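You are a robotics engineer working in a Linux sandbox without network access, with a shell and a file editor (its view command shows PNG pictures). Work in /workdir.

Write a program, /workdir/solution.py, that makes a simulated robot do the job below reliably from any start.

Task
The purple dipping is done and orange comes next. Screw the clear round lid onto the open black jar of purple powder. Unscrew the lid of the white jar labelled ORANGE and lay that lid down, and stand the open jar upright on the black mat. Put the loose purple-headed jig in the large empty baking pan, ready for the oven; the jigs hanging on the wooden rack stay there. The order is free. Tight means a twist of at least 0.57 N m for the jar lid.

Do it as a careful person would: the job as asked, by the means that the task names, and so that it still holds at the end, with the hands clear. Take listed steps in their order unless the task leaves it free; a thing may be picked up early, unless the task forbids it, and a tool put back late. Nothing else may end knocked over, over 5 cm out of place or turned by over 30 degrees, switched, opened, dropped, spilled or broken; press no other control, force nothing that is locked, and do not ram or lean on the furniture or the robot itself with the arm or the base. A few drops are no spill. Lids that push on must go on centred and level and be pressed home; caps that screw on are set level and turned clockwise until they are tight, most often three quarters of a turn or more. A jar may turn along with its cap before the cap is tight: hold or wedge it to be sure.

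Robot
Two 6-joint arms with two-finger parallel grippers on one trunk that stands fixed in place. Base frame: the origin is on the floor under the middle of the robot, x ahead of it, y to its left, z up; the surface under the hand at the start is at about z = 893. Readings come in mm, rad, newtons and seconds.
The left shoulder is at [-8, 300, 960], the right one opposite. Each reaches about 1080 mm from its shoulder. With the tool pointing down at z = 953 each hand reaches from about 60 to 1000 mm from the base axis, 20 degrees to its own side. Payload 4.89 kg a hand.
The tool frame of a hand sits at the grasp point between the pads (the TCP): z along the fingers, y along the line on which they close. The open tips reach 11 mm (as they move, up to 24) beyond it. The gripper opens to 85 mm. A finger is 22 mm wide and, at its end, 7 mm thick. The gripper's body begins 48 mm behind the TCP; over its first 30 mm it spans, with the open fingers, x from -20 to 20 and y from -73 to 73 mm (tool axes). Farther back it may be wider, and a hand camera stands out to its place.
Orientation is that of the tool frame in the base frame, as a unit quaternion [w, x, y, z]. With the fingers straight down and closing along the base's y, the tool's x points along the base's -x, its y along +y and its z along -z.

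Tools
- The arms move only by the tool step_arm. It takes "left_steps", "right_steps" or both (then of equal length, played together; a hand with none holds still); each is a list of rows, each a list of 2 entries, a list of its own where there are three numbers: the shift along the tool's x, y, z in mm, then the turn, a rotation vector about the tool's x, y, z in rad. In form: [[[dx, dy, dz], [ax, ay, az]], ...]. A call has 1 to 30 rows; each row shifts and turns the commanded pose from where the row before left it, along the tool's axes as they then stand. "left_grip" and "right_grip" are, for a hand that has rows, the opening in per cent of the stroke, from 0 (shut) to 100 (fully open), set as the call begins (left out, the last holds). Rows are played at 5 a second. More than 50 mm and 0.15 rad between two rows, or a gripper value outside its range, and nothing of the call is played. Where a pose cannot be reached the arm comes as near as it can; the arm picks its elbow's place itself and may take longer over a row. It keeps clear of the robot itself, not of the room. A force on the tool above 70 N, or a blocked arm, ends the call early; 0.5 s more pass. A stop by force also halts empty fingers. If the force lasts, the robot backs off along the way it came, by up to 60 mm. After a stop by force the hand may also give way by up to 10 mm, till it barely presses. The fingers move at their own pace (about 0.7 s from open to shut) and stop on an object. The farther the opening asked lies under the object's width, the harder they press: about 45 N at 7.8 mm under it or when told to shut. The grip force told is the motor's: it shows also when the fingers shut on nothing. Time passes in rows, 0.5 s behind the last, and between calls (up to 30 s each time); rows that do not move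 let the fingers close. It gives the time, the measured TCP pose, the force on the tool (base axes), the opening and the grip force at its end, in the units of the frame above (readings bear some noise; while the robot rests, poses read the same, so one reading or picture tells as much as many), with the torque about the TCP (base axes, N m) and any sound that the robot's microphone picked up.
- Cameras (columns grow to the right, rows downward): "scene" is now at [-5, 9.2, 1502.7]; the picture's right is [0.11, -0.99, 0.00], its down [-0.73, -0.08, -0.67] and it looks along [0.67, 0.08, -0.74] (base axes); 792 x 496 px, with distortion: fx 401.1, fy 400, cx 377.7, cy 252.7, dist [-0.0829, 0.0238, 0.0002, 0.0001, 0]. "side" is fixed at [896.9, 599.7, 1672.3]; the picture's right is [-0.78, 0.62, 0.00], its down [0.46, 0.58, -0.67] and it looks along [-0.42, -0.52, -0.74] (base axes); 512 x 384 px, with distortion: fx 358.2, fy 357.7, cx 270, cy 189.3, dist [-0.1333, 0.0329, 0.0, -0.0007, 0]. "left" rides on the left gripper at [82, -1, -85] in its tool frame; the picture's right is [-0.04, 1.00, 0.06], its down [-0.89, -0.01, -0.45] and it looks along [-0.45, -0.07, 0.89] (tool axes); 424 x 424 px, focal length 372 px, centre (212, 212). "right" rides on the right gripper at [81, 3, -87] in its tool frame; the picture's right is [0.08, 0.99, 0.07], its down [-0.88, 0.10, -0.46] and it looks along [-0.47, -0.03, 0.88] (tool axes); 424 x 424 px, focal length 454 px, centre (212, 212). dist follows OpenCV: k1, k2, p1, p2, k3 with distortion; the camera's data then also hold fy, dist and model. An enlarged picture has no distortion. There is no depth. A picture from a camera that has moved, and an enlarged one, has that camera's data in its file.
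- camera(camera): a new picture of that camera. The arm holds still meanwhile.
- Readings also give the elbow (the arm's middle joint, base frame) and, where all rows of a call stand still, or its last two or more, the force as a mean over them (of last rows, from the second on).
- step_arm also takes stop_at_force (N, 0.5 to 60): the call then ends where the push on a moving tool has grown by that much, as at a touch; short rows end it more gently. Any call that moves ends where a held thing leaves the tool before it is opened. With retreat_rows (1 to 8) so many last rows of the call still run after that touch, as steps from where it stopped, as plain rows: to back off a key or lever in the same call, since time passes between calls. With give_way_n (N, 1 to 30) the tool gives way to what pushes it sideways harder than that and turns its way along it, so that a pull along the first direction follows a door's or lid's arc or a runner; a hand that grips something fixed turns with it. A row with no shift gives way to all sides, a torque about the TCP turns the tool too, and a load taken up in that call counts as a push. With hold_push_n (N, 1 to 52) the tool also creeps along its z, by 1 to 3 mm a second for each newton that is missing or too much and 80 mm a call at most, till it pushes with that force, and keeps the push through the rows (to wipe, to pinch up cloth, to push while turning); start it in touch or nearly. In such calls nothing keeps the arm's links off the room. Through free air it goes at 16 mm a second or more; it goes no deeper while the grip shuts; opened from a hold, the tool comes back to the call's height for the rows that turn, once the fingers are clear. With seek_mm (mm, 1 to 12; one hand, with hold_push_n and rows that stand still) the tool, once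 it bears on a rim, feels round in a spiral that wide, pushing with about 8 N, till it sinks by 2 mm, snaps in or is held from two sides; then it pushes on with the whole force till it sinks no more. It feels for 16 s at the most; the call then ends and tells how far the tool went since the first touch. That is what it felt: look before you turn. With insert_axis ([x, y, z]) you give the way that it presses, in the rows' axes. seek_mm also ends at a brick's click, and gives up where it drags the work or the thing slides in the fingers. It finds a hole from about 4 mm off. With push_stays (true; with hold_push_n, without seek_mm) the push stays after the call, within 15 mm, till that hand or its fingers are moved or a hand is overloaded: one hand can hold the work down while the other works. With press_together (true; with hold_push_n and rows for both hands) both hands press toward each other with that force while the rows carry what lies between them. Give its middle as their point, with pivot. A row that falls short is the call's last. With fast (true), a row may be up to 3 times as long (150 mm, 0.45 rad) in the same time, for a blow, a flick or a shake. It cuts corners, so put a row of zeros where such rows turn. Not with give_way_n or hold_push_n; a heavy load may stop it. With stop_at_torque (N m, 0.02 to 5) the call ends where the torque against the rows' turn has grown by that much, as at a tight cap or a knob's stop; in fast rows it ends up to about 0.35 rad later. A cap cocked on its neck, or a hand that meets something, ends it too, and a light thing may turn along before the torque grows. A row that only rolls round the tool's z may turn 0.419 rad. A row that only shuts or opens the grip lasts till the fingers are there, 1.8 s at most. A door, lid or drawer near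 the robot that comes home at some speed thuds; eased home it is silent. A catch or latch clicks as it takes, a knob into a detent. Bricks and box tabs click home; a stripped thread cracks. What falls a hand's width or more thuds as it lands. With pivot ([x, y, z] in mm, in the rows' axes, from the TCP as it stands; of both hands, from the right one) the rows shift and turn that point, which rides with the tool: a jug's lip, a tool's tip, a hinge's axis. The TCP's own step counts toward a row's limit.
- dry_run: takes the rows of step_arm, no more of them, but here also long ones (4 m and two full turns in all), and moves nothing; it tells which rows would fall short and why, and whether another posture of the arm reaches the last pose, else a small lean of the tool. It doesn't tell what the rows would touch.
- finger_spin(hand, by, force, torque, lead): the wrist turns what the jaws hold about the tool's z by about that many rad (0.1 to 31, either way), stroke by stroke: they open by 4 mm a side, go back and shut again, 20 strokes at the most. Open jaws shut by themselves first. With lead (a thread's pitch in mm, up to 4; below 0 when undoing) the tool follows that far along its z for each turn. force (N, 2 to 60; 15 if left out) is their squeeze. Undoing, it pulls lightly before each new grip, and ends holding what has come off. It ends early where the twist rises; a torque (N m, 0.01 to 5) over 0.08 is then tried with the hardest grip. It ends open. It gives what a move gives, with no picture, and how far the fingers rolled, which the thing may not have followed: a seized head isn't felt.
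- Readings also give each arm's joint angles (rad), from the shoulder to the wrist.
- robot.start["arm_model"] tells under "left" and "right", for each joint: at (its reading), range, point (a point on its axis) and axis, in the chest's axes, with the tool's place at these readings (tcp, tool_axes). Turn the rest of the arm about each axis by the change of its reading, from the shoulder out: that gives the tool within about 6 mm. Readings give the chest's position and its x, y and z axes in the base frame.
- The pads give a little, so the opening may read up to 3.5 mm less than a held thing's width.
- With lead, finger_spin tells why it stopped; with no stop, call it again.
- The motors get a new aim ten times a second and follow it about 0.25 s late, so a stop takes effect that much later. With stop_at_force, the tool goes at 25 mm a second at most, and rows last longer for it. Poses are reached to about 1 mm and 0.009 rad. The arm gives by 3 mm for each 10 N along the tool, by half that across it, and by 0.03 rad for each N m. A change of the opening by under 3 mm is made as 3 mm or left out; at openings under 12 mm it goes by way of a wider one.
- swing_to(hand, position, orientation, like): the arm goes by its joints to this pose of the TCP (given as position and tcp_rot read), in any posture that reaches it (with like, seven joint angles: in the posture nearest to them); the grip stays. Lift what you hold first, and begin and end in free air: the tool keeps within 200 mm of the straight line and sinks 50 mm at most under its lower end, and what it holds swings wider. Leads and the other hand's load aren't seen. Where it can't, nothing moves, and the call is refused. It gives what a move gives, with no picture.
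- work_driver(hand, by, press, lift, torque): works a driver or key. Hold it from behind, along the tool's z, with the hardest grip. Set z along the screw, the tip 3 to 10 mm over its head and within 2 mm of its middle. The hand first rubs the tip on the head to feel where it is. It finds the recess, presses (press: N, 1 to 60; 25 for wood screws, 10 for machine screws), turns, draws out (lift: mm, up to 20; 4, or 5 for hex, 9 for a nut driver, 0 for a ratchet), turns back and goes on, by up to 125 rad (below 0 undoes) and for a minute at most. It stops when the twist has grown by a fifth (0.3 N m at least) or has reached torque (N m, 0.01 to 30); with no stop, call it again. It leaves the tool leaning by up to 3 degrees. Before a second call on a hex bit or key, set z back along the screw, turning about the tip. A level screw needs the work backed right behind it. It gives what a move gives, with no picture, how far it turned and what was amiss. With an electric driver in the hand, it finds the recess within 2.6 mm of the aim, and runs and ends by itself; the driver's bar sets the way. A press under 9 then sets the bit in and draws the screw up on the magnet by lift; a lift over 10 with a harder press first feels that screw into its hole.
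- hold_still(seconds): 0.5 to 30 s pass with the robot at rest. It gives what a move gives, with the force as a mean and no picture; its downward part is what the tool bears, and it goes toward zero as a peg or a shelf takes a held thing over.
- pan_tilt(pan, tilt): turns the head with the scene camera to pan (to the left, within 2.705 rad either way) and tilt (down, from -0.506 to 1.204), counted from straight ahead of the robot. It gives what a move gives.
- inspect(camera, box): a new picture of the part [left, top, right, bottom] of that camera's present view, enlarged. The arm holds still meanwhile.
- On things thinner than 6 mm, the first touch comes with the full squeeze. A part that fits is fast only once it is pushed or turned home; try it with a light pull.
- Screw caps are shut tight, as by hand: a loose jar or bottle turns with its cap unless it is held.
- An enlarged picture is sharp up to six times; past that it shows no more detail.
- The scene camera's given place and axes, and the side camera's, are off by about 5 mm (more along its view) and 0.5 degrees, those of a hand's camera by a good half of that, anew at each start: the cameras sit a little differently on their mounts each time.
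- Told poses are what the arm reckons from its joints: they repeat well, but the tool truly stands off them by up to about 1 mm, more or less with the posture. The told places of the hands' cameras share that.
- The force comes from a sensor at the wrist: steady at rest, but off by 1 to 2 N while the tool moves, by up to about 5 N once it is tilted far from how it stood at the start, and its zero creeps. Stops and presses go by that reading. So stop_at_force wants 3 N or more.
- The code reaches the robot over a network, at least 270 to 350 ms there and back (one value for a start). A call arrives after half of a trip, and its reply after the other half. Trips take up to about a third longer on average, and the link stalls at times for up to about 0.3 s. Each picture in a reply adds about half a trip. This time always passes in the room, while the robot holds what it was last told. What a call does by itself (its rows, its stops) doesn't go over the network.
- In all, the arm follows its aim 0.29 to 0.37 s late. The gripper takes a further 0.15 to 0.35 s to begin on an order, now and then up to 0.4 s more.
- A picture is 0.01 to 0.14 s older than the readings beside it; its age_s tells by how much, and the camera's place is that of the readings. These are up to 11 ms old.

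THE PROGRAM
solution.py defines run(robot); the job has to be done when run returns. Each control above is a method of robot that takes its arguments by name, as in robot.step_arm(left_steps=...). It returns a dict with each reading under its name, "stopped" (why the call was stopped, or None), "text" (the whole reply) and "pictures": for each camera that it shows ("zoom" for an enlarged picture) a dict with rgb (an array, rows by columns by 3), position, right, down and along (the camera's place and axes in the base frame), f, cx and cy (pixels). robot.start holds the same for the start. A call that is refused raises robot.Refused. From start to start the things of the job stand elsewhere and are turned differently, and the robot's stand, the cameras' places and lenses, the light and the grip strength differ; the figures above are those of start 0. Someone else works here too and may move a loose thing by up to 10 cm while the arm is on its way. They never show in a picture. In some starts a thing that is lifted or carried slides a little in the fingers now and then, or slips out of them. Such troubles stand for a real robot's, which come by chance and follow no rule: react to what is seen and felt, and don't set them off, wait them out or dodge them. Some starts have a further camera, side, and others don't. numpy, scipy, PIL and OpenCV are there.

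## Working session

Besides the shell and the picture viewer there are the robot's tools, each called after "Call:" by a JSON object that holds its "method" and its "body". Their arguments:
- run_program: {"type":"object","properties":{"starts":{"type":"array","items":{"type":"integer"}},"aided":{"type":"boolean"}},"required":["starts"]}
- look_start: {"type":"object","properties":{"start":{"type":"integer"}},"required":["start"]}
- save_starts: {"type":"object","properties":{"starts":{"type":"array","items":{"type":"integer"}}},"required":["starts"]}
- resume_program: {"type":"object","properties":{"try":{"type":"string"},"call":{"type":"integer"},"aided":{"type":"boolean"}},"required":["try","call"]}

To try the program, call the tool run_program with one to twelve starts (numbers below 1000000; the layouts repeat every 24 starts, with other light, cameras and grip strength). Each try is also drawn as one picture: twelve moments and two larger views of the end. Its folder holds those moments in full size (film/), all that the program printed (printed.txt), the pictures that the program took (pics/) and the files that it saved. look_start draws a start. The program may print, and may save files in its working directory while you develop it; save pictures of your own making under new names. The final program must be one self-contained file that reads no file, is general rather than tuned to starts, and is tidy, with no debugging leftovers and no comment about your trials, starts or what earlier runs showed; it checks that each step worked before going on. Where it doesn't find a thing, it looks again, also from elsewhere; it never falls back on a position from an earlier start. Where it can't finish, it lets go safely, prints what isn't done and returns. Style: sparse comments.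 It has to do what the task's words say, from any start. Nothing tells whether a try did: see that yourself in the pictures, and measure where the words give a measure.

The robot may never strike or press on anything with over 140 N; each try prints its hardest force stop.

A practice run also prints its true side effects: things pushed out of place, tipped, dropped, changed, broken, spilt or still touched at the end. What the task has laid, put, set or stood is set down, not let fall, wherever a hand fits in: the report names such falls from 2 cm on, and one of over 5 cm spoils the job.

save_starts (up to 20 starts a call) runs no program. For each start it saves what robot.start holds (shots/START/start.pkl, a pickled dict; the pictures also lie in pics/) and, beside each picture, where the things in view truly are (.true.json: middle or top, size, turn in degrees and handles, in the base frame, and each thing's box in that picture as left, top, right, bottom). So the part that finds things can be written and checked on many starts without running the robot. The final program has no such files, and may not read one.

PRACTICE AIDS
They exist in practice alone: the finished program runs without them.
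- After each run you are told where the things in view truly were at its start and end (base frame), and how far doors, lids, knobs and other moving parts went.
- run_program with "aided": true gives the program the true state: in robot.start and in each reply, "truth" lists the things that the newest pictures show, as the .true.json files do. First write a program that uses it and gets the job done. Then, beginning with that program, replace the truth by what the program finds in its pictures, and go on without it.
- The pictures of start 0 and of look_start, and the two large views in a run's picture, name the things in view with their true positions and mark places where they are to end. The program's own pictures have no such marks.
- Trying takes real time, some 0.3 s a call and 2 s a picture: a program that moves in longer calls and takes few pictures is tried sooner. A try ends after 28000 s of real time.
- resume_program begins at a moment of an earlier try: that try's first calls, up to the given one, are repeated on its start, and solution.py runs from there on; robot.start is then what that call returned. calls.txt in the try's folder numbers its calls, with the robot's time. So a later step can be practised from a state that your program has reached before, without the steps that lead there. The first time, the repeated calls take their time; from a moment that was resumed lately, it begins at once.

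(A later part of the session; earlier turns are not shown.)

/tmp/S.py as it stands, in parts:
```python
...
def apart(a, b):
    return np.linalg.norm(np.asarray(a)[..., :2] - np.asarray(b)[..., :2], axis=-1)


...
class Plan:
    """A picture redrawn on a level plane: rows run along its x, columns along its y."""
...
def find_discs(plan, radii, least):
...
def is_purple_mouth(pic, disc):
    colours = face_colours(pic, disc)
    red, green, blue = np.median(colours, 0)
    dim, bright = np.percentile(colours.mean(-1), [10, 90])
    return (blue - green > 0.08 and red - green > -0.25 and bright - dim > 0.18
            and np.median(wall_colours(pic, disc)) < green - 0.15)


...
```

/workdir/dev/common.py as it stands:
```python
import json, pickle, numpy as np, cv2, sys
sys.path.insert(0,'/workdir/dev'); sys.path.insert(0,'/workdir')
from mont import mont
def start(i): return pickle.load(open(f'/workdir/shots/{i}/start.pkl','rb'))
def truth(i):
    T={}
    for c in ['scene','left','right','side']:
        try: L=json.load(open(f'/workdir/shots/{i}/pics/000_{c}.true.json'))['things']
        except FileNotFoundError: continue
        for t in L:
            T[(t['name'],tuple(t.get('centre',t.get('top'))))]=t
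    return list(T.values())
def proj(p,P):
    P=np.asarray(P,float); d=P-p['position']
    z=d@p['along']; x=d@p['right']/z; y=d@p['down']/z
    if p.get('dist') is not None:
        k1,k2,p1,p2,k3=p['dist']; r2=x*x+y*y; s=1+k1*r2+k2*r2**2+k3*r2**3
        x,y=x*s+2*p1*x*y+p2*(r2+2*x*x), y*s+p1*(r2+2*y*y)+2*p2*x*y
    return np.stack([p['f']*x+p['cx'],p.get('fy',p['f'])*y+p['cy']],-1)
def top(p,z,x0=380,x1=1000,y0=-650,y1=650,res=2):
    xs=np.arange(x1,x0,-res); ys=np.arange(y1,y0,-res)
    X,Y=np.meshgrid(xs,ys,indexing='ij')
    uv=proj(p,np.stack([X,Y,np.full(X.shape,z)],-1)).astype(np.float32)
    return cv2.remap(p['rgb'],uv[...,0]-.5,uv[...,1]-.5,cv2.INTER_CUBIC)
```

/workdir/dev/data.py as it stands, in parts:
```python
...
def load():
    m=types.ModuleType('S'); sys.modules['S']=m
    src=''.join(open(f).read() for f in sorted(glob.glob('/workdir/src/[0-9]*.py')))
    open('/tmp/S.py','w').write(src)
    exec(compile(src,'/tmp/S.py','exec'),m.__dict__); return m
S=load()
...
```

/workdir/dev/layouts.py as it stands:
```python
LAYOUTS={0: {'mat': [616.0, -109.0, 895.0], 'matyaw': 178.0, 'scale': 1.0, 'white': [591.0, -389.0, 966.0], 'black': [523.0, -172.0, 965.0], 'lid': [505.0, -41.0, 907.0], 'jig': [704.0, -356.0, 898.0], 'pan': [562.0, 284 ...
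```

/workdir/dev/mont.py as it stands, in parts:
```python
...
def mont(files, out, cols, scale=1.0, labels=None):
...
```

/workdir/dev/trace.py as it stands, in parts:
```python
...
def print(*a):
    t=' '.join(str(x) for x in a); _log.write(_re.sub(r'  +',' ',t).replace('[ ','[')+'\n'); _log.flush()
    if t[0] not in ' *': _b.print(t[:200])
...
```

```bash
cd /workdir && cat src/4_job.py
```

```text
# The workplace

class Bench:
    """What is known of the workplace, and how the hands find their way about it."""

    def __init__(self, robot):
        self.robot, self.readings = robot, dict(robot.start)
        self.left, self.right = (Arm(robot, self.readings, side) for side in ("left", "right"))
        self.z = self.overview = self.mat = self.mat_plan = self.room = None
        self.jars = {}
        self.doubts = []
        self.head_errors = []

    def survey(self):
        """Finds the mat and feels how high it lies."""
        hands = min(self.left.position[2], self.right.position[2])
        pics = [self.robot.camera(camera=name)["pictures"][name] for name in ("scene", "left", "right")]
        self.z = bench_height(pics, hands - 480, hands - 90)
        self.park(straight_back=True)
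        for pan in (0.03, 0.35, -0.3):
            self.robot.pan_tilt(pan=pan, tilt=float(np.arctan2(pics[0]["position"][2] - self.z, 620)))
            self.overview = self.robot.camera(camera="scene")["pictures"]["scene"]
            self.mat = find_mat(self.overview, self.z)
            if self.mat:
                break
        else:
            raise Setback("the mat is not in sight")
        pic = self.map_mat()
        room = self.room
        for jar in find_tops(Plan(pic, self.mat.centre + JAR_HEIGHT * UP, self.mat.half + 60, 1.3), is_purple_mouth):
            room = np.minimum(room, apart(self.mat_plan.points, jar.centre) - 100)
        bare = self.mat_plan.place(np.unravel_index(room.argmax(), room.shape))
        # The line of sight meets the bare spot however high the mat truly lies.
        rise = (pic["position"] - bare) / (pic["position"] - bare)[2]
        arm = self.right if self.right.reaches(bare - 60 * rise) else self.left
        bare = bare + tip_reach(0) * UP
        arm.follow([(at_height(bare + 60 * rise, bare[2] + 140), 180 * DEG, DOWNWARD)], 0)
        arm.follow([(bare + 60 * rise, 180 * DEG, DOWNWARD)], stride=5.0, stop_at_force=4.5)
        if not arm.play(arm.rows([(bare - 60 * rise, 180 * DEG, DOWNWARD)], 3.0), stop_at_force=4.5):
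            raise Setback("the mat was not felt")
        self.z = arm.tips
        self.park()
        self.mat = find_mat(pic, self.z)
        if not self.mat:
            raise Setback("the mat does not lie where it was felt")

    def park(self, arms=None, straight_back=False):
        for arm in arms or (self.left, self.right):
            berth = np.array([330, 25 + 455 * arm.outward, self.z + 280])
            if apart(arm.position, berth) > 5:
                rise = at_height(arm.position, max(arm.position[2], self.z + TRAVEL_HEIGHT))
                way = [rise, np.r_[berth[0], rise[1:]]] if straight_back else [rise]
                arm.follow([(p, arm.azimuth, arm.dip) for p in way] + [(berth, 180 * DEG, DOWNWARD)], 85)

    def travel(self, arm, position, azimuth, opening=None):
        """Takes an empty hand somewhere, over the jars."""
        poses = [(position, azimuth, DOWNWARD)]
        for point, angle in ((position, azimuth), (arm.position, arm.azimuth)):
            if point[2] < self.z + TRAVEL_HEIGHT - 2:
                poses.insert(0, (at_height(point, self.z + TRAVEL_HEIGHT), angle, DOWNWARD))
        arm.follow(poses, opening, slack=15.0)

    def zoom(self, centre, half):
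        corners = centre + np.array([(a, b, c) for a in (-1, 1) for b in (-1, 1) for c in (0, 1)]) * (*half, 80)
        uv = np.clip(project(self.overview, corners), 0, self.overview["rgb"].shape[1::-1])
        box = [int(edge) for edge in (*uv.min(0), *uv.max(0))]
        pic = self.robot.inspect(camera="scene", box=box)["pictures"]["zoom"]
        error = np.median(self.head_errors, 0) if self.head_errors else np.zeros(3)
        return dict(pic, position=pic["position"] - error, head_error=error)

    def note_head_error(self, pic, guess, true):
        """Learns how the head camera is off from a thing that it saw and a hand has measured."""
        if "head_error" in pic:
            error = pic["head_error"] + guess.seen_at(pic, true.centre[2]).centre - true.centre
            if np.linalg.norm(error) < 30:
                self.head_errors.append(error)

    def map_mat(self):
        pic = self.zoom(self.mat.centre, self.mat.half + 40)
        if self.head_errors:
            self.mat = find_mat(pic, self.z) or self.mat
        self.mat_plan = Plan(pic, self.mat.centre, self.mat.half + 5, 1.0, self.mat.angle)
        self.room = free_room(self.mat_plan, self.mat)
        return pic

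    def views(self, side):
        """Pictures of the bench with their middles: the head's, nearest to `side` first, then the hands'."""
        self.park()
        sides = sorted((0, -1, 1), key=lambda s: abs(s - side))
        for s in sides:
            middle = self.mat.point(-30 * abs(s), s * (self.mat.half[1] + 130) + 40 * abs(s))
            yield self.zoom(middle, (230, 290)), middle
        for s in sides:
            arm = self.left if s > 0 else self.right
            middle = self.mat.point(0, s * (self.mat.half[1] + 90) + 90 * abs(s))
            for back in (190, 90):
                self.travel(arm, middle + [-back, 0, 280], 180 * DEG, 85)
                yield arm.picture(), middle
            self.park()

    def locate(self, name, side, finder, sure=lambda pic, thing: True):
        """The first good find and its picture; doubtful finds count only if there is no other."""
        doubtful = []
        for pic, middle in self.views(side):
            for thing in finder(pic, middle):
                failures = sum(apart(thing.centre, place) < 20 for place in self.doubts)
                if not failures and sure(pic, thing):
                    self.park()
                    return thing, pic
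                doubtful.append((failures + 2 * (not sure(pic, thing)), thing, pic))
        if not doubtful:
            raise Setback(f"the {name} is not in sight")
        return min(doubtful, key=lambda find: find[0])[1:]

    def locate_top(self, name, side, height, test, **options):
        def finder(pic, middle):
            tops = find_tops(Plan(pic, middle + height * UP, (290, 360), 1.3), test)
            return [top for top in tops if self.mat.depth(top.centre) > -220]
        return self.locate(name, side, finder, **options)

    def sight(self, arm, guess, azimuth, test=None):
        """Looks at a round top from straight above it."""
        self.travel(arm, at_height(guess.centre, max(guess.centre[2] + 70, self.z + TRAVEL_HEIGHT)), azimuth, 85)
        pic = arm.picture()
        for top in find_tops(Plan(pic, guess.centre, 90, 0.7), test):
            if apart(top.centre, guess.centre) < 45 and abs(top.radius - guess.radius) < 4.5:
                return fit_far_edge(pic, top)
        self.doubts.append(guess.centre)
        raise Setback("a thing is not where it was seen")

    def measure(self, arm, guess, test=None, level_known=False):
        """Looks from opposite sides, which cancels the errors of the camera and of the level."""
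        for _ in range(3):
            azimuths = sorted((135 * DEG, 315 * DEG) if arm is self.right else (45 * DEG, 225 * DEG),
                              key=lambda azimuth: abs(azimuth - arm.azimuth))
            first, second = (self.sight(arm, guess, azimuth, test) for azimuth in azimuths)
            top = Disc((first.centre + second.centre) / 2, (first.radius + second.radius) / 2)
            if apart(top.centre, guess.centre) < 7 and apart(first.centre, second.centre) < 22:
                if level_known:
                    arm.camera_error += (second.centre - top.centre) @ arm.frame
                return top
            guess = top
        raise Setback("two views of a thing do not agree")

    def feel(self, arm, top, opening):
        """Finds the height of a jar's top with the fingertips."""
        point = top.centre + tip_reach(opening) * UP
        arm.follow([(point + 22 * UP, arm.azimuth, DOWNWARD)], opening)
        if not arm.touch(point, 14, 14):
            raise Setback("no jar was felt")
        top = replace(top, centre=at_height(top.centre, arm.tips))
        arm.follow([arm.at_level(arm.position[2] + 8)])
        return top

    def other_jars(self, place):
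        return [jar for jar in self.jars.values() if apart(jar.centre, place) > 25]

    def grasp_azimuth(self, arm, point, opening):
        """The turn of the hand that best keeps its fingers off the things around `point`."""
        def merit(azimuth):
            centres, radii = hand_balls(point + tip_reach(opening) * UP, azimuth, DOWNWARD, opening)
            room = np.where(self.mat.depth(centres[:2]) > 15, self.mat_plan.read(self.room, centres[:2]), 15)
            return (min(gap_to_jars(centres, radii, self.other_jars(point)), 20) + min(room.min(), 15)
                    - 2 * abs(azimuth - (180 - 80 * arm.outward) * DEG))
        return max(np.arange(80, 281, 10) * DEG, key=merit)

    def hold_pose(self, jar, azimuth, back=0.0):
        centre = at_height(jar.centre, max((self.z + jar.centre[2]) / 2 - 3, self.z + 29))
        return centre - 8 * heading(azimuth) - back * tool(azimuth, HOLD_DIP)[:, 2], azimuth, HOLD_DIP

    def plan_hold(self, arm, jar):
        """The clearest way for that arm to hold a jar from the side, as (clearance, azimuth)."""
        def clearance(azimuth):
            wrists = arm.wrists_for(*self.hold_pose(jar, azimuth))
            if wrists is None:
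                return -100.0
            behind = (wrists - self.mat.point(self.mat.half[0], 0)) @ heading(self.mat.angle)
            gaps = [gap_to_jars(*hand_balls(*self.hold_pose(jar, azimuth, back), 85), self.other_jars(jar.centre))
                    for back in (0, 35, 70)]
            return min(*gaps, wrists[:, 2].min() - self.z - 100, -20 - behind.max(), 30)

        square = (180 + 90 * arm.outward) * DEG
        options = [(clearance(azimuth), azimuth) for azimuth in square + np.arange(-42, 43, 6) * DEG]
        return max(options, key=lambda option: option[0] - 3 * abs(option[1] - square))

    def free_spots(self, radius, from_jars):
        """Places on the mat with that much room around them, roomiest first, each with its spare room."""
        points, spare = self.mat_plan.points[::4, ::4], self.room[::4, ::4] - radius
        for jar in self.jars.values():
            spare = np.minimum(spare, apart(points, jar.centre) - from_jars)
        while spare.max() > 0:
            best = np.unravel_index(spare.argmax(), spare.shape)
            yield points[best], spare[best]
            spare = np.where(apart(points, points[best]) < 20, 0, spare)

    def carry(self, arm, goal, azimuth, margin=62):
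        """Carries a held thing low, around the jars, to above where the TCP is to be at `goal`."""
        def over_bench(point):
            return abs((point - self.mat.centre) @ heading(self.mat.angle)) < self.mat.half[0]

        way, z = route(arm.position, goal, self.jars.values(), margin, over_bench), goal[2] + CARRY_HEIGHT
        if way is None:
            way, z = [arm.position, goal], goal[2] + TRAVEL_HEIGHT - 20
        azimuths = np.linspace(arm.azimuth, azimuth, len(way))
        arm.follow([(at_height(p, z), angle, DOWNWARD) for p, angle in zip(way, azimuths)], stride=30.0)

    def set_down(self, arm, goal, leeway=8.0):
        if not arm.touch(goal, 10, 15) or arm.position[2] > goal[2] + leeway:
            raise Setback("the thing did not come to rest on the bench")
        arm.grip(arm.opening + 14)

    def hold(self, arm, jar):
        clearance, azimuth = self.plan_hold(arm, jar)
        if clearance < -8:
            raise Setback("there is no room to hold the jar")
        ready = self.hold_pose(jar, azimuth, 70)
        arm.follow([(at_height(ready[0] - 60 * heading(azimuth), self.z + TRAVEL_HEIGHT + 10), azimuth, HOLD_DIP),
                    (ready[0] + 60 * UP, azimuth, HOLD_DIP), ready], 85)
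        arm.follow([self.hold_pose(jar, azimuth)], stride=5.0, stop_at_force=8)
        arm.take(1.5 * jar.radius, 2.2 * jar.radius)
        return azimuth

    def let_go(self, arm):
        """Frees a hand, setting down what it carries, and takes it away."""
        if arm.dip < 60 * DEG:
            arm.grip(85)
            arm.follow([(arm.position - 70 * arm.frame[:, 2], arm.azimuth, arm.dip)], stride=15.0)
        elif arm.holding:
            arm.follow([arm.at_level(arm.position[2] + 2)])
            arm.touch(at_height(arm.position, self.z), 100, 0)
            arm.grip(arm.opening + 14)
        self.park([arm])

    def clear_hands(self):
        for arm in sorted((self.left, self.right), key=lambda arm: -arm.dip):
            self.let_go(arm)
```

```bash
cd /workdir && cat src/5_steps.py; cat dev/trace.py dev/data.py
```

```text
# The job

def grip_point(top, depth):
    """Where the TCP goes for the fingertips to hold a lid down to `depth` under its top."""
    return top.centre + (tip_reach(2 * top.radius) - depth) * UP


class Job(Bench):
    def __init__(self, robot):
        super().__init__(robot)
        self.purple_rim = self.orange_stand = self.lid_place = self.jig_place = None
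        self.orange_opened = False

    def sharing(self, *places):
        """The arm that works from above at these places, and the one that holds."""
        for turner, holder in ((self.right, self.left), (self.left, self.right)):
            if all(turner.reaches(place) for place in places):
                return turner, holder
        return self.right, self.left

    def pick_up(self, arm, place, azimuth, opening, widths, on_bench=True):
        """Grips a flat thing that lies at `place`; returns how high the TCP is over its underside."""
        floor = place[2]
        arm.follow([(place + 48 * UP, azimuth, DOWNWARD)], opening)
        point = place + tip_reach(opening) * UP
        if on_bench:
            if not arm.touch(point, 7, 10):
                raise Setback("the bench was not felt")
            if not 0 < arm.tips - floor < 4:
                floor = arm.tips
        height = max(arm.tips, floor) if on_bench else floor
        arm.follow([(at_height(place, height + tip_reach(np.mean(widths)) + 1), azimuth, DOWNWARD)], stride=5.0)
        arm.take(*widths)
        return arm.position[2] - floor

    def pick_lid(self, arm, lid, on_bench=True):
        place, opening = lid.centre - LID_HEIGHT * UP, 2 * lid.radius + 14
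        azimuth = self.grasp_azimuth(arm, place, opening)
        if apart(self.sight(arm, lid, azimuth).centre, lid.centre) > 6:
            raise Setback("the lid has moved")
        return self.pick_up(arm, place, azimuth, opening, (1.8 * lid.radius, 2.2 * lid.radius), on_bench)

    def lay_lid(self, arm, place, hang):
        goal = at_height(place, self.z + hang)
        self.carry(arm, goal, self.grasp_azimuth(arm, at_height(place, self.z), arm.opening + 14))
        self.set_down(arm, goal)

    def leave_jar(self, arm, jar, toward):
        """Takes a lid sideways off a jar, so that it can be lowered."""
        z = max(arm.position[2], jar.centre[2] + 32)
        aside = jar.centre + min(apart(jar.centre, toward), 100) * heading(bearing(toward - jar.centre))
        if any(apart(aside, other.centre) < 100 for other in self.other_jars(jar.centre)):
            aside = toward
        arm.follow([arm.at_level(z), (at_height(aside, z), arm.azimuth, DOWNWARD)], stride=20.0)

    def regrip(self, arm, point, azimuth, width):
        arm.grip(width + 12)
        arm.follow([(point, azimuth, DOWNWARD)])
        arm.take(width - 6, width + 6)

    # Purple jar

    def shut_purple_jar(self):
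        self.map_mat()
        guess, pic = self.locate_top("clear lid", 0, LID_HEIGHT, is_lid, sure=lambda pic, lid: lid.score > 0.88
                                     and not shows_orange(pic, lid.seen_at(pic, self.z + JAR_HEIGHT)))
        rim = self.purple_rim
        raised = rim and guess.seen_at(pic, rim.centre[2] + LID_HEIGHT)
        if rim and apart(raised.centre, rim.centre) < 25:
            turner, holder = self.sharing(rim.centre)
            lid = self.feel(turner, self.measure(turner, raised), 0)
            width = 2 * lid.radius
            if lid.centre[2] - rim.centre[2] > LID_HEIGHT - 3:
                hang = self.pick_lid(turner, lid, on_bench=False)
                width = self.seat_lid(turner, rim, hang)
            else:
                rim = replace(rim, centre=at_height(lid.centre, rim.centre[2]))
        else:
            mouth, mouth_pic = self.locate_top("purple jar", 0, JAR_HEIGHT, is_purple_mouth)
            turner, holder = self.sharing(mouth.centre, guess.centre)
            rim = self.measure(turner, mouth, is_purple_mouth)
            rim = self.purple_rim = self.feel(turner, rim, 2 * rim.radius - 9)
            self.jars["purple"] = Disc(rim.centre + 6 * UP, rim.radius + 4)
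            self.note_head_error(mouth_pic, mouth, rim)
            lid = self.measure(turner, guess, level_known=True)
            self.note_head_error(pic, guess, lid)
            self.lid_place = lid.centre
            width = self.seat_lid(turner, rim, self.pick_lid(turner, lid))
        self.screw_on(turner, holder, rim, width)
        self.lid_place = None

    def seat_lid(self, arm, rim, hang):
        """Sets the held lid over the jar's neck, or else lays it back; returns its width."""
        width, on_rim = arm.opening, rim.centre + hang * UP
        arm.follow([arm.at_level(on_rim[2] + 14), (on_rim + 14 * UP, arm.azimuth, DOWNWARD)], stride=20.0)
        touched = arm.touch(on_rim, 14, 14)
        if touched and -3 < arm.position[2] - on_rim[2] < 5:
            arm.play([STILL] * 3, hold_push_n=8, seek_mm=6)
        if not (touched and arm.holding and arm.position[2] < on_rim[2] - 3):
            if arm.holding:
                self.leave_jar(arm, rim, self.lid_place)
                self.lay_lid(arm, self.lid_place, hang)
            raise Setback("the lid did not go over the neck")
        rim.centre[:2] = arm.position[:2]
        return width

    def screw_on(self, turner, holder, rim, width):
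        point = rim.centre + (tip_reach(width) - 4) * UP
        turner.grip(width + 12)
        turner.follow([(point, self.plan_hold(holder, rim)[1], DOWNWARD)])
        middle = self.hold(holder, rim)
        turned = 0.0
        while turned < 3 * np.pi:
            self.regrip(turner, point, middle + STROKE, width)
            stopped = turner.play([[[0, 0, 1.2], [0, 0, 0]]] + [[[0, 0, 0.02], [0, 0, STROKE / 12]]] * 24,
                                  stop_at_torque=0.2)
            turned += middle + STROKE - turner.azimuth
            if stopped and self.tighten(turner, point, middle, width):
                return
        raise Setback("the lid does not get tight")

    def tighten(self, arm, point, middle, width):
        """Inches the lid on, and lets go while the twist is still on it so that it is not turned back."""
        self.regrip(arm, point, middle + STROKE / 2, width)
        slack = arm.reading("torque")[2]
        for _ in range(20):
            if arm.play([[[0, 0, 0], [0, 0, 1.2 * DEG]], STILL, STILL]):
                return False
            twist = arm.reading("torque")[2] - slack
            if twist >= TIGHT:
                arm.grip(width + 12)
                print(f"The purple jar is shut with {twist:.2f} N m.")
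                return True
        return False

    # Orange jar

    def open_orange_jar(self):
        if self.orange_opened:
            return self.fetch_white_lid()
        last = self.jars.pop("orange", None)
        self.map_mat()
        guess, pic = self.locate_top(
            "orange jar", 0 if last else -1, JAR_HEIGHT, self.is_white_jar,
            sure=lambda pic, top: shows_orange(pic, top))
        turner, holder = self.sharing(guess.centre)
        top = self.approach_jar(turner, guess, 180 * DEG)
        self.note_head_error(pic, guess, top)
        if self.orange_stand is None or apart(top.centre, self.orange_stand) > 10:
            top = self.move_orange_jar(turner, holder, top)
        self.jars["orange"] = top
        hang = self.unscrew(turner, holder, top)
        self.orange_opened = True
        self.let_go(holder)
        self.leave_jar(turner, top, self.lid_place)
        self.lay_lid(turner, self.lid_place, hang)

    def is_white_jar(self, pic, top):
        return top.score > 0.8 and is_lid(pic, top) and len(self.other_jars(top.centre)) == len(self.jars)

    def approach_jar(self, arm, guess, azimuth):
        top = self.feel(arm, self.sight(arm, guess, azimuth), 30)
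        return self.sight(arm, top, azimuth)

    def move_orange_jar(self, turner, holder, top):
        """Stands the jar, still shut, on a free part of the mat where the other hand can hold it."""
        def merit(option):
            spot, spare = option
            if not turner.reaches(spot + JAR_HEIGHT * UP):
                return -1000
            clearance = self.plan_hold(holder, replace(top, centre=at_height(spot, top.centre[2])))[0]
            return min(spare, 14) + min(clearance, 20) - 0.01 * apart(spot, self.mat.centre)

        options = list(islice(self.free_spots(top.radius + 3, 110), 30))
        if not options:
            raise Setback("there is no room on the mat")
        stand = self.orange_stand = max(options, key=merit)[0]
        if self.lid_place is None:
            self.lid_place = top.centre
        point = grip_point(top, LID_HEIGHT + 4)
        azimuth = self.grasp_azimuth(turner, top.centre, 85) if self.mat.depth(top.centre) > 0 else turner.azimuth
        turner.follow([(point + 28 * UP, azimuth, DOWNWARD)], 85)
        turner.follow([(point, azimuth, DOWNWARD)], stride=5.0, stop_at_force=6)
        turner.take(1.8 * top.radius, 2.2 * top.radius)
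        goal = at_height(stand, point[2])
        self.carry(turner, goal, azimuth)
        self.set_down(turner, goal, leeway=14.0)
        top = replace(top, centre=at_height(stand, top.centre[2]))
        return self.approach_jar(turner, top, self.plan_hold(holder, top)[1])

    def unscrew(self, turner, holder, top):
        """Ends with the lid lifted off; returns how high the TCP is over its underside."""
        point, width = grip_point(top, LID_HEIGHT - 2), 2 * top.radius
        turner.follow([(point + 22 * UP, self.plan_hold(holder, top)[1], DOWNWARD)], width + 14)
        turner.follow([(point, turner.azimuth, DOWNWARD)], stride=5.0, stop_at_force=6)
        middle = self.hold(holder, top)
        for stroke in range(14):
            self.regrip(turner, point + min(0.45 * stroke, 2) * UP, middle - STROKE, width)
            turner.follow([(turner.position + 0.45 * UP, middle + STROKE, DOWNWARD)])
            slack = turner.reading("ft_force")[2]
            turner.play([[[0, 0, -3], [0, 0, 0]], STILL, STILL])
            if abs(turner.reading("ft_force")[2] - slack) < 2.5:
                if not turner.play([[[0, 0, -2], [0, 0, 0]]] * 8, stop_at_force=5):
                    return tip_reach(width) + 2
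            turner.follow([turner.at_level(point[2] + min(0.45 * stroke + 0.45, 2))], stride=5.0)
        raise Setback("the lid does not come off")

    def fetch_white_lid(self):
        def is_loose(pic, lid):
            return lid.score > 0.85 and is_lid(pic, lid) and all(
                apart(lid.seen_at(pic, jar.centre[2]).centre, jar.centre) > 25 for jar in self.jars.values())

        self.map_mat()
        guess = self.locate_top("white lid", 0, LID_HEIGHT, is_loose)[0]
        arm = self.sharing(guess.centre, self.lid_place)[0]
        self.lay_lid(arm, self.lid_place, self.pick_lid(arm, self.sight(arm, guess, 180 * DEG)))

    # Jig

    def put_jig_in_pan(self):
        for _ in range(4):
            pan = self.locate("baking pan", 1, lambda pic, middle: find_pans(pic, middle + 12 * UP, (280, 340)))[0]

            def finder(pic, middle):
                return [jig for jig in find_jigs(Plan(pic, middle + 4 * UP, (290, 360), 1.0))
                        if self.mat.depth(jig.centre) > -150 or pan.depth(jig.centre) > -40]

            side = 0 if self.jig_place is None else round((self.jig_place - self.mat.centre)[1] / 500)
            jig = self.locate("purple jig", side, finder)[0]
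            if pan.depth(np.array([jig.centre, jig.centre + JIG_LENGTH * heading(jig.hook)])).min() > 22:
                return
            self.move_jig(jig, pan)
        raise Setback("the jig does not get into the pan")

    def move_jig(self, jig, pan):
        """Takes the jig to the pan, or else to where the other hand can take it on."""
        self.map_mat()
        arm, other = sorted((self.left, self.right), key=lambda arm: (
            not arm.reaches(jig.centre + 75 * UP), not arm.reaches(pan.centre), apart(arm.pivots[0], jig.centre)))
        goal = pan.centre
        if not arm.reaches(goal):
            goal = next((spot for spot, _ in self.free_spots(18, 80)
                         if arm.reaches(spot + 75 * UP) and other.reaches(spot + 75 * UP)), None)
            if goal is None:
                raise Setback("there is no place that both hands reach")
        for height in (TRAVEL_HEIGHT, 70):
            azimuth = (jig.hook - 90 * DEG) % (180 * DEG) + 90 * DEG
            if height == TRAVEL_HEIGHT:
                self.travel(arm, at_height(jig.centre, self.z + height), azimuth, 60)
            else:
                arm.follow([(at_height(jig.centre, self.z + height), azimuth, DOWNWARD)], 36, stride=5.0, stop_at_force=6)
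            seen = find_jigs(Plan(arm.picture(), jig.centre, 70, 0.5))
            if not seen:
                self.doubts.append(jig.centre)
                raise Setback("the jig is not where it was seen")
            jig = seen[0]
        hang = self.pick_up(arm, at_height(jig.centre, self.z), azimuth, 32, (5, 24))
        self.jig_place = at_height(goal - 0.4 * JIG_LENGTH * heading(jig.hook), self.z + hang)
        self.carry(arm, self.jig_place, azimuth)
        self.set_down(arm, self.jig_place)
        self.park()


def run(robot):
    job = Job(robot)

    def attempt(step, tries):
        for _ in range(tries):
            try:
                step()
                done = True
            except (Setback, robot.Refused) as trouble:
                print(f"Setback in {step.__name__}: {trouble}")
                done = False
            try:
                job.clear_hands()
            except (Setback, robot.Refused) as trouble:
                print(f"The hands are not clear: {trouble}")
            if done:
                return True
        return False

    ready = attempt(job.survey, 3)
    for step, what in ((job.shut_purple_jar, "screwing the clear lid onto the purple jar"),
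                       (job.open_orange_jar, "opening the orange jar on the mat"),
                       (job.put_jig_in_pan, "putting the jig in the baking pan")):
        if not (ready and attempt(step, 5)):
            print(f"Not done: {what}.")


# ---- dev tracing
import sys as _sys, pickle as _pickle
import builtins as _b, re as _re
_log=open('trace.txt','w')
def print(*a):
    t=' '.join(str(x) for x in a); _log.write(_re.sub(r'  +',' ',t).replace('[ ','[')+'\n'); _log.flush()
    if t[0] not in ' *': _b.print(t[:200])
np.set_printoptions(precision=1, suppress=True, linewidth=200)
def _who():
    f=_sys._getframe(2); n=[]
    while f and f.f_code.co_name not in('attempt','run'):
        if f.f_code.co_name not in('follow','_w','_play'): n.append(f.f_code.co_name)
        f=f.f_back
    return '<'.join(n[:3])
_op=Arm.play
def _play(self,rows,opening=None,**o):
    r=_op(self,rows,opening,**o)
    print('  %6.1f %s %-38s'%(self.readings['time'],self.side[0],_who()),self.position,'az %.0f'%(self.azimuth/DEG),'gap %.1f/%.0f'%(self.opening,self.reading('finger_force')),'F',self.reading('ft_force'),'Tz %.2f'%self.reading('torque')[2],'STOP' if r else '')
    for l in self.readings['text'].split('\n'):
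        if l and not l.startswith(('left_','right_','time','chest','head','left joints','right joints','hardest','stops so')) and 'as much as was asked' not in l: print('   >>',l)
    return r
Arm.play=_play
def _short(v):
    if isinstance(v,dict): return 'pic'
    if isinstance(v,(tuple,list)): return ' '.join(_short(x) for x in v)
    if isinstance(v,Disc): return 'Disc%s r%.1f s%.2f'%(v.centre,v.radius,v.score)
    if isinstance(v,Jig): return 'Jig%s %.0f s%.2f'%(v.centre,v.hook/DEG,v.score)
    if isinstance(v,Rect): return 'Rect%s %s %.0f s%.2f'%(v.centre,2*v.half,v.angle/DEG,v.score)
    if isinstance(v,float): return '%.2f'%v
    return str(v)
def _wrap(c,n):
    o=getattr(c,n)
    def _w(self,*a,**k):
        r=o(self,*a,**k)
        if n!='plan_hold' or 'hold' in _who().split('<'): print('*',n,a[0] if a and isinstance(a[0],str) else '',_short(r),_short((self.z,self.mat)) if n=='survey' else '')
        return r
    _w.__name__=n; setattr(c,n,_w)
for _n in ('survey','locate','sight','measure','feel','plan_hold','pick_up'): _wrap(Job,_n)
class _Spy:
    def __init__(s,r): s.r=r; s.pics=[]
    def __getattr__(s,n):
        f=getattr(s.r,n)
        if n not in('camera','inspect'): return f
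        def g(**k):
            r=f(**k)
            for name,p in r['pictures'].items(): s.pics.append((name,_who(),{k:v for k,v in p.items()}))
            return r
        return g
_run=run
def run(robot):
    s=_Spy(robot)
    try: _run(s)
    finally: _pickle.dump(s.pics,open('pics.pkl','wb'))
import sys,glob; sys.path.insert(0,'/workdir/dev')
from common import start,truth,mont,pickle,np,cv2
from layouts import LAYOUTS
import types
def load():
    m=types.ModuleType('S'); sys.modules['S']=m
    src=''.join(open(f).read() for f in sorted(glob.glob('/workdir/src/[0-9]*.py')))
    open('/tmp/S.py','w').write(src)
    exec(compile(src,'/tmp/S.py','exec'),m.__dict__); return m
S=load()
def sets():
    for f in sorted(glob.glob('/workdir/runs/*/data.pkl')):
        s=int(f.split('start')[1].split('/')[0]); yield s,LAYOUTS[s%24],pickle.load(open(f,'rb'))
def img(plan,a=None):
    a=plan.rgb if a is None else a
    if a.ndim==2: a=np.dstack([a]*3)
    return np.clip(a,0,255).astype(np.uint8)[...,::-1].copy()
def flip(a): return a[::-1,::-1].copy()
def px(plan,p):
    i=(np.asarray(p)-plan.centre)@plan.axes/plan.cell+plan.middle; return (int(round(i[1])),int(round(i[0])))
np.set_printoptions(precision=2,suppress=True,linewidth=170)
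```

```bash
cd /workdir && ls runs | tail -12; for s in 4 12; do echo == $s; grep -n '^\*\|Setback' runs/011_start$s/trace.txt | head -24; done; cat dev/layouts.py | head -30; cat /tmp/t4.py
```

```text
009_start96
009_start97
009_start98
009_start99
010_start0
011_start0
011_start12
011_start4
011_start6
012_start0
012_start6
012_start7
== 4
7:* survey None 1007.00 Rect[661.5 28.3 1007. ] [355.2 452.2] 5 s0.52
8:* locate clear lid Disc[548.4 84.2 1018. ] r31.6 s0.98 pic 
9:* locate purple jar Disc[627.7 225.9 1073. ] r28.4 s0.85 pic 
11:Setback in shut_purple_jar: a thing is not where it was seen
13:* locate clear lid Disc[548.4 84.2 1018. ] r31.6 s0.98 pic 
14:* locate purple jar Disc[606.9 220.7 1073. ] r28.4 s0.73 pic 
16:* sight Disc[623.2 226.4 1073. ] r30.2 s0.70 
18:Setback in shut_purple_jar: a thing is not where it was seen
20:* locate clear lid Disc[548.4 84.2 1018. ] r31.6 s0.98 pic 
30:* locate purple jar Disc[627.7 225.9 1073. ] r28.4 s0.85 pic 
32:* sight Disc[622. 226.3 1073. ] r30.0 s0.69 
34:* sight Disc[616.6 222.5 1073. ] r31.3 s1.00 
36:* sight Disc[617. 222.5 1073. ] r31.3 s1.00 
38:* sight Disc[622.6 226.3 1073. ] r30.0 s0.76 
39:* measure Disc[619.8 224.4 1073. ] r30.7 s0.00 
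44:* feel Disc[619.8 224.4 1077.2] r30.7 s0.00 
46:* sight Disc[547.5 81.5 1018. ] r33.9 s1.00 
48:* sight Disc[547.4 80.6 1018. ] r33.9 s1.00 
49:* measure Disc[547.4 81. 1018. ] r33.9 s0.00 
51:* sight Disc[547.3 81. 1018. ] r33.9 s1.00 
57:* pick_up 18.80 
65:* plan_hold 30 1.99 
107:* locate orange jar Disc[692.2 -277.7 1073. ] r32.4 s0.98 pic 
109:* sight Disc[697.8 -280.8 1073. ] r33.7 s0.96 
== 12
7:* survey None 812.10 Rect[612. 24.5 812.1] [322.1 411.2] 6 s0.81
8:* locate clear lid Disc[506.7 72.6 823.1] r29.2 s0.99 pic 
9:* locate purple jar Disc[498.9 -30.1 878.1] r29.2 s0.82 pic 
11:* sight Disc[507. -32.2 878.1] r26.9 s0.98 
13:* sight Disc[508.6 -25.7 878.1] r27.5 s0.66 
15:* sight Disc[515.5 -29.8 878.1] r25.3 s0.68 
17:* sight Disc[506.7 -32.3 878.1] r26.8 s0.99 
18:* measure Disc[511.1 -31. 878.1] r26.1 s0.00 
23:* feel Disc[511.1 -31. 877.3] r26.1 s0.00 
25:* sight Disc[509.8 71.4 823.1] r30.3 s1.00 
27:* sight Disc[512.8 78.5 823.1] r30.3 s1.00 
28:* measure Disc[511.3 74.9 823.1] r30.3 s0.00 
30:* sight Disc[510.8 74.9 823.1] r30.3 s1.00 
36:* pick_up 20.20 
46:Setback in shut_purple_jar: the lid did not go over the neck
48:* locate clear lid Disc[514.7 73.2 823.1] r29.2 s0.99 pic 
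49:* locate purple jar Disc[505.6 -36. 878.1] r28.4 s0.81 pic 
51:* sight Disc[507.3 -35.6 878.1] r26.4 s0.94 
53:* sight Disc[507.3 -36.2 878.1] r26.6 s0.86 
54:* measure Disc[507.3 -35.9 878.1] r26.5 s0.00 
59:* feel Disc[507.3 -35.9 875.8] r26.5 s0.00 
61:* sight Disc[511.8 75. 823.1] r30.2 s1.00 
63:* sight Disc[511.7 75.2 823.1] r30.2 s1.00 
64:* measure Disc[511.8 75.1 823.1] r30.2 s0.00 
LAYOUTS={0: {'mat': [616.0, -109.0, 895.0], 'matyaw': 178.0, 'scale': 1.0, 'white': [591.0, -389.0, 966.0], 'black': [523.0, -172.0, 965.0], 'lid': [505.0, -41.0, 907.0], 'jig': [704.0, -356.0, 898.0], 'pan': [562.0, 284.0, 909.0], 'panyaw': 6.0, 'pansize': [286.0, 201.0, 16.0]}, 1: {'mat': [639.0, -126.0, 878.0], 'matyaw': 176.0, 'scale': 0.994, 'white': [602.0, -439.0, 947.0], 'black': [500.0, -221.0, 947.0], 'lid': [532.0, -55.0, 889.0], 'jig': [718.0, -376.0, 880.0], 'pan': [591.0, 262.0, 891.0], 'panyaw': -96.0, 'pansize': [284.0, 200.0, 16.0]}, 2: {'mat': [716.0, -21.0, 952.0], 'matyaw': 179.0, 'scale': 0.973, 'white': [685.0, -306.0, 1020.0], 'black': [579.0, -95.0, 1020.0], 'lid': [607.0, 43.0, 963.0], 'jig': [798.0, -263.0, 954.0], 'pan': [608.0, 405.0, 967.0], 'panyaw': 74.0, 'pansize': [278.0, 195.0, 17.0]}, 3: {'mat': [653.0, -145.0, 882.0], 'matyaw': 174.0, 'scale': 1.009, 'white': [642.0, -427.0, 952.0], 'black': [500.0, -148.0, 952.0], 'lid': [545.0, -70.0, 893.0], 'jig': [725.0, -400.0, 884.0], 'pan': [637.0, 216.0, 895.0], 'panyaw': -3.0, 'pansize': [288.0, 203.0, 16.0]}, 4: {'mat': [667.0, 28.0, 1008.0], 'matyaw': -175.0, 'scale': 1.003, 'white': [697.0, -279.0, 1078.0], 'black': [620.0, 225.0, 1078.0], 'lid': [548.0, 81.0, 1019.0], 'jig': [778.0, -210.0, 1010.0], 'pan': [570.0, 392.0, 1023.0], 'panyaw': 14.0, 'pansize': [286.0, 201.0, 18.0]}, 5: {'mat': [622.0,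 -27.0, 988.0], 'matyaw': -177.0, 'scale': 1.021, 'white': [630.0, -320.0, 1059.0], 'black': [542.0, -119.0, 1059.0], 'lid': [503.0, 32.0, 999.0], 'jig': [733.0, -269.0, 990.0], 'pan': [532.0, 380.0, 1003.0], 'panyaw': 86.0, 'pansize': [292.0, 205.0, 18.0]}, 6: {'mat': [652.0, 37.0, 756.0], 'matyaw': -174.0, 'scale': 0.872, 'white': [698.0, -222.0, 817.0], 'black': [598.0, 161.0, 816.0], 'lid': [548.0, 81.0, 766.0], 'jig': [760.0, -167.0, 757.0], 'pan': [538.0, 401.0, 767.0], 'panyaw': -83.0, 'pansize': [249.0, 175.0, 14.0]}, 7: {'mat': [658.0, 7.0, 843.0], 'matyaw': -178.0, 'scale': 0.881, 'white': [671.0, -267.0, 905.0], 'black': [551.0, -56.0, 905.0], 'lid': [556.0, 59.0, 853.0], 'jig': [753.0, -203.0, 844.0], 'pan': [551.0, 407.0, 856.0], 'panyaw': 150.0, 'pansize': [252.0, 177.0, 15.0]}, 8: {'mat': [679.0, 37.0, 823.0], 'matyaw': -176.0, 'scale': 0.912, 'white': [692.0, -252.0, 887.0], 'black': [599.0, 175.0, 887.0], 'lid': [572.0, 87.0, 833.0], 'jig': [783.0, -179.0, 825.0], 'pan': [594.0, 411.0, 835.0], 'panyaw': 76.0, 'pansize': [260.0, 183.0, 15.0]}, 9: {'mat': [685.0, -11.0, 851.0], 'matyaw': -180.0, 'scale': 0.976, 'white': [671.0, -320.0, 919.0], 'black': [631.0, -65.0, 919.0], 'lid': [575.0, 50.0, 862.0], 'jig': [782.0, -251.0, 853.0], 'pan': [613.0, 407.0, 863.0], 'panyaw': 73.0, 'pansize': [279.0, 196.0, 15.0]}, 10: {'mat': [644.0, -75.0, 858.0], 'matyaw': 173.0, 'scale': 0.991, 'white': [624.0, -348.0, 928.0], 'black': [654.0, 97.0, 927.0], 'lid': [540.0, 1.0, 870.0], 'jig': [712.0, -327.0, 861.0], 'pan': [600.0, 370.0, 871.0], 'panyaw': -110.0, 'pansize': [283.0, 199.0, 16.0]}, 11: {'mat': [679.0, -102.0, 784.0], 'matyaw': 177.0, 'scale': 0.884, 'white': [654.0, -370.0, 847.0], 'black': [605.0, -150.0, 846.0], 'lid': [582.0, -41.0, 795.0], 'jig': [754.0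, -322.0, 786.0], 'pan': [617.0, 273.0, 796.0], 'panyaw': 84.0, 'pansize': [253.0, 178.0, 14.0]}, 12: {'mat': [619.0, 28.0, 813.0], 'matyaw': -174.0, 'scale': 0.909, 'white': [641.0, -226.0, 877.0], 'black': [508.0, -27.0, 879.0], 'lid': [511.0, 76.0, 823.0], 'jig': [728.0, -183.0, 814.0], 'pan': [504.0, 394.0, 825.0], 'panyaw': -164.0, 'pansize': [259.0, 183.0, 15.0]}, 13: {'mat': [677.0, 14.0, 891.0], 'matyaw': -174.0, 'scale': 0.912, 'white': [719.0, -268.0, 955.0], 'black': [609.0, -56.0, 954.0], 'lid': [569.0, 60.0, 901.0], 'jig': [789.0, -196.0, 892.0], 'pan': [572.0, 394.0, 904.0], 'panyaw': 99.0, 'pansize': [260.0, 183.0, 16.0]}, 14: {'mat': [663.0, -93.0, 801.0], 'matyaw': 177.0, 'scale': 0.912, 'white': [659.0, -359.0, 865.0], 'black': [546.0, -139.0, 864.0], 'lid': [563.0, -30.0, 811.0], 'jig': [739.0, -320.0, 802.0], 'pan': [640.0, 246.0, 813.0], 'panyaw': 174.0, 'pansize': [261.0, 183.0, 15.0]}, 15: {'mat': [695.0, -72.0, 952.0], 'matyaw': 175.0, 'scale': 0.988, 'white': [689.0, -366.0, 1021.0], 'black': [670.0, 54.0, 1021.0], 'lid': [588.0, -1.0, 963.0], 'jig': [772.0, -318.0, 954.0], 'pan': [670.0, 350.0, 966.0], 'panyaw': 93.0, 'pansize': [282.0, 198.0, 17.0]}, 16: {'mat': [619.0, -97.0, 882.0], 'matyaw': 178.0, 'scale': 1.0, 'white': [634.0, -375.0, 952.0], 'black': [476.0, -168.0, 952.0], 'lid': [508.0, -30.0, 894.0], 'jig': [708.0, -344.0, 885.0], 'pan': [541.0, 300.0, 895.0], 'panyaw': -8.0, 'pansize': [285.0, 201.0, 16.0]}, 17: {'mat': [641.0, 14.0, 828.0], 'matyaw': -176.0, 'scale': 0.921, 'white': [645.0, -276.0, 892.0], 'black': [518.0, -59.0, 892.0], 'lid': [532.0, 64.0, 838.0], 'jig': [747.0, -206.0, 829.0], 'pan': [538.0, 372.0, 840.0], 'panyaw': 99.0, 'pansize': [263.0, 185.0, 15.0]}, 18: {'mat': [694.0, -7.0, 814.0], 'matyaw': -180.0, 'scale':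 0.905, 'white': [708.0, -287.0, 877.0], 'black': [557.0, -25.0, 877.0], 'lid': [591.0, 51.0, 824.0], 'jig': [782.0, -228.0, 815.0], 'pan': [622.0, 364.0, 826.0], 'panyaw': -89.0, 'pansize': [259.0, 182.0, 15.0]}, 19: {'mat': [644.0, 4.0, 875.0], 'matyaw': -174.0, 'scale': 0.979, 'white': [688.0, -276.0, 943.0], 'black': [588.0, 166.0, 943.0], 'lid': [528.0, 54.0, 886.0], 'jig': [763.0, -225.0, 877.0], 'pan': [532.0, 370.0, 888.0], 'panyaw': 172.0, 'pansize': [280.0, 197.0, 16.0]}, 20: {'mat': [661.0, -26.0, 1025.0], 'matyaw': 178.0, 'scale': 1.021, 'white': [642.0, -353.0, 1096.0], 'black': [519.0, -113.0, 1096.0], 'lid': [548.0, 42.0, 1036.0], 'jig': [744.0, -281.0, 1027.0], 'pan': [612.0, 488.0, 1040.0], 'panyaw': 174.0, 'pansize': [291.0, 205.0, 18.0]}, 21: {'mat': [660.0, -80.0, 991.0], 'matyaw': 178.0, 'scale': 0.991, 'white': [631.0, -381.0, 1060.0], 'black': [510.0, -154.0, 1060.0], 'lid': [550.0, -13.0, 1002.0], 'jig': [740.0, -328.0, 993.0], 'pan': [552.0, 347.0, 1006.0], 'panyaw': 79.0, 'pansize': [283.0, 199.0, 18.0]}, 22: {'mat': [685.0, 19.0, 857.0], 'matyaw': -178.0, 'scale': 0.878, 'white': [683.0, -250.0, 919.0], 'black': [630.0, -51.0, 918.0], 'lid': [584.0, 71.0, 867.0], 'jig': [779.0, -190.0, 858.0], 'pan': [635.0, 383.0, 870.0], 'panyaw': 88.0, 'pansize': [251.0, 176.0, 16.0]}, 23: {'mat': [637.0, -123.0, 882.0], 'matyaw': 173.0, 'scale': 1.009, 'white': [579.0, -415.0, 953.0], 'black': [483.0, -176.0, 952.0], 'lid': [531.0, -46.0, 894.0], 'jig': [705.0, -380.0, 885.0], 'pan': [590.0, 319.0, 895.0], 'panyaw': -56.0, 'pansize': [288.0, 203.0, 16.0]}}
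import sys,glob; sys.path.insert(0,'/workdir/dev')
from data import *
def cases():
    for s,L,D in sets():
        for r in D['black']: yield s,L,r['pictures']['right']
    for f in sorted(glob.glob('/workdir/runs/011*/pics.pkl')):
        s=int(f.split('start')[1].split('/')[0]); L=LAYOUTS[s%24]
        for n,w,p in [x for x in pickle.load(open(f,'rb')) if 'sight' in x[1]][:{4:7,0:2,6:2}.get(s,4)]: yield s,L,p
ims=[];lab=[]
for s,L,pic in cases():
    T=np.array(L['black']); plan=S.Plan(pic,T,90,.7)
    ds=[d for d in S.find_discs(plan,np.arange(22,39,.8),.6) if S.apart(d.centre,T)<45]
    d=min(ds,key=lambda d:S.apart(d.centre,T)); f=S.fit_far_edge(pic,d)
    t='%d %.2f r%.1f -> %s r%.1f %.2f'%(s,d.score,d.radius/L['scale'],(f.centre-T)[:2].round(1),f.radius/L['scale'],f.score)
    print(t,S.is_purple_mouth(pic,d),[(round(S.apart(e.centre,T)),round(e.radius/L['scale']),round(float(e.score),2)) for e in ds if e is not d and e.score>.68])
    if f.score<.95:
        v=S.Plan(pic,T,40,.22); im=img(v)
        for a in np.arange(0,360,6)*S.DEG: cv2.circle(im,px(v,f.centre+f.radius*S.heading(a)),1,(0,255,0),-1)
        ims.append(flip(im)); lab.append(t)
mont(ims[:15],'view/a.png',5,1,lab)
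```

```bash
cd /workdir && cat > /tmp/t5.py <<'E'
import sys,glob; sys.path.insert(0,'/workdir/dev')
from data import *
ims=[];lab=[]
for s,idx in ((4,(0,1,2,4)),(12,(0,1,2,3))):
    P=[x[2] for x in pickle.load(open(f'runs/011_start{s}/pics.pkl','rb')) if 'sight' in x[1]]
    L=LAYOUTS[s]; T=np.array(L['black'])
    for i in idx:
        pic=P[i]
        g=T.copy(); g[2]={4:1073,12:878}[s]
        ds=S.find_discs(S.Plan(pic,g,90,.7),np.arange(22,39,.8),.6)
        print(s,i,[(round(S.apart(e.centre,T)),round(e.radius,1),round(float(e.score),2),S.is_purple_mouth(pic,e)) for e in ds if S.apart(e.centre,T)<45])
        ims.append(pic['rgb'][...,::-1].copy()); lab.append(f'{s} {i}')
mont(ims,'view/a.png',4,1,lab)
E
python3 /tmp/t5.py
```

```text
4 0 [(3, np.float64(30.8), 0.92, np.False_)]
4 1 [(3, np.float64(30.0), 0.91, np.True_)]
4 2 [(4, np.float64(30.8), 0.95, np.False_)]
4 4 [(5, np.float64(30.8), 0.95, np.True_)]
12 0 [(5, np.float64(27.6), 0.93, np.True_)]
12 1 [(3, np.float64(26.8), 0.86, np.True_)]
12 2 [(7, np.float64(25.2), 0.83, np.True_)]
12 3 [(5, np.float64(26.8), 0.93, np.True_)]
```

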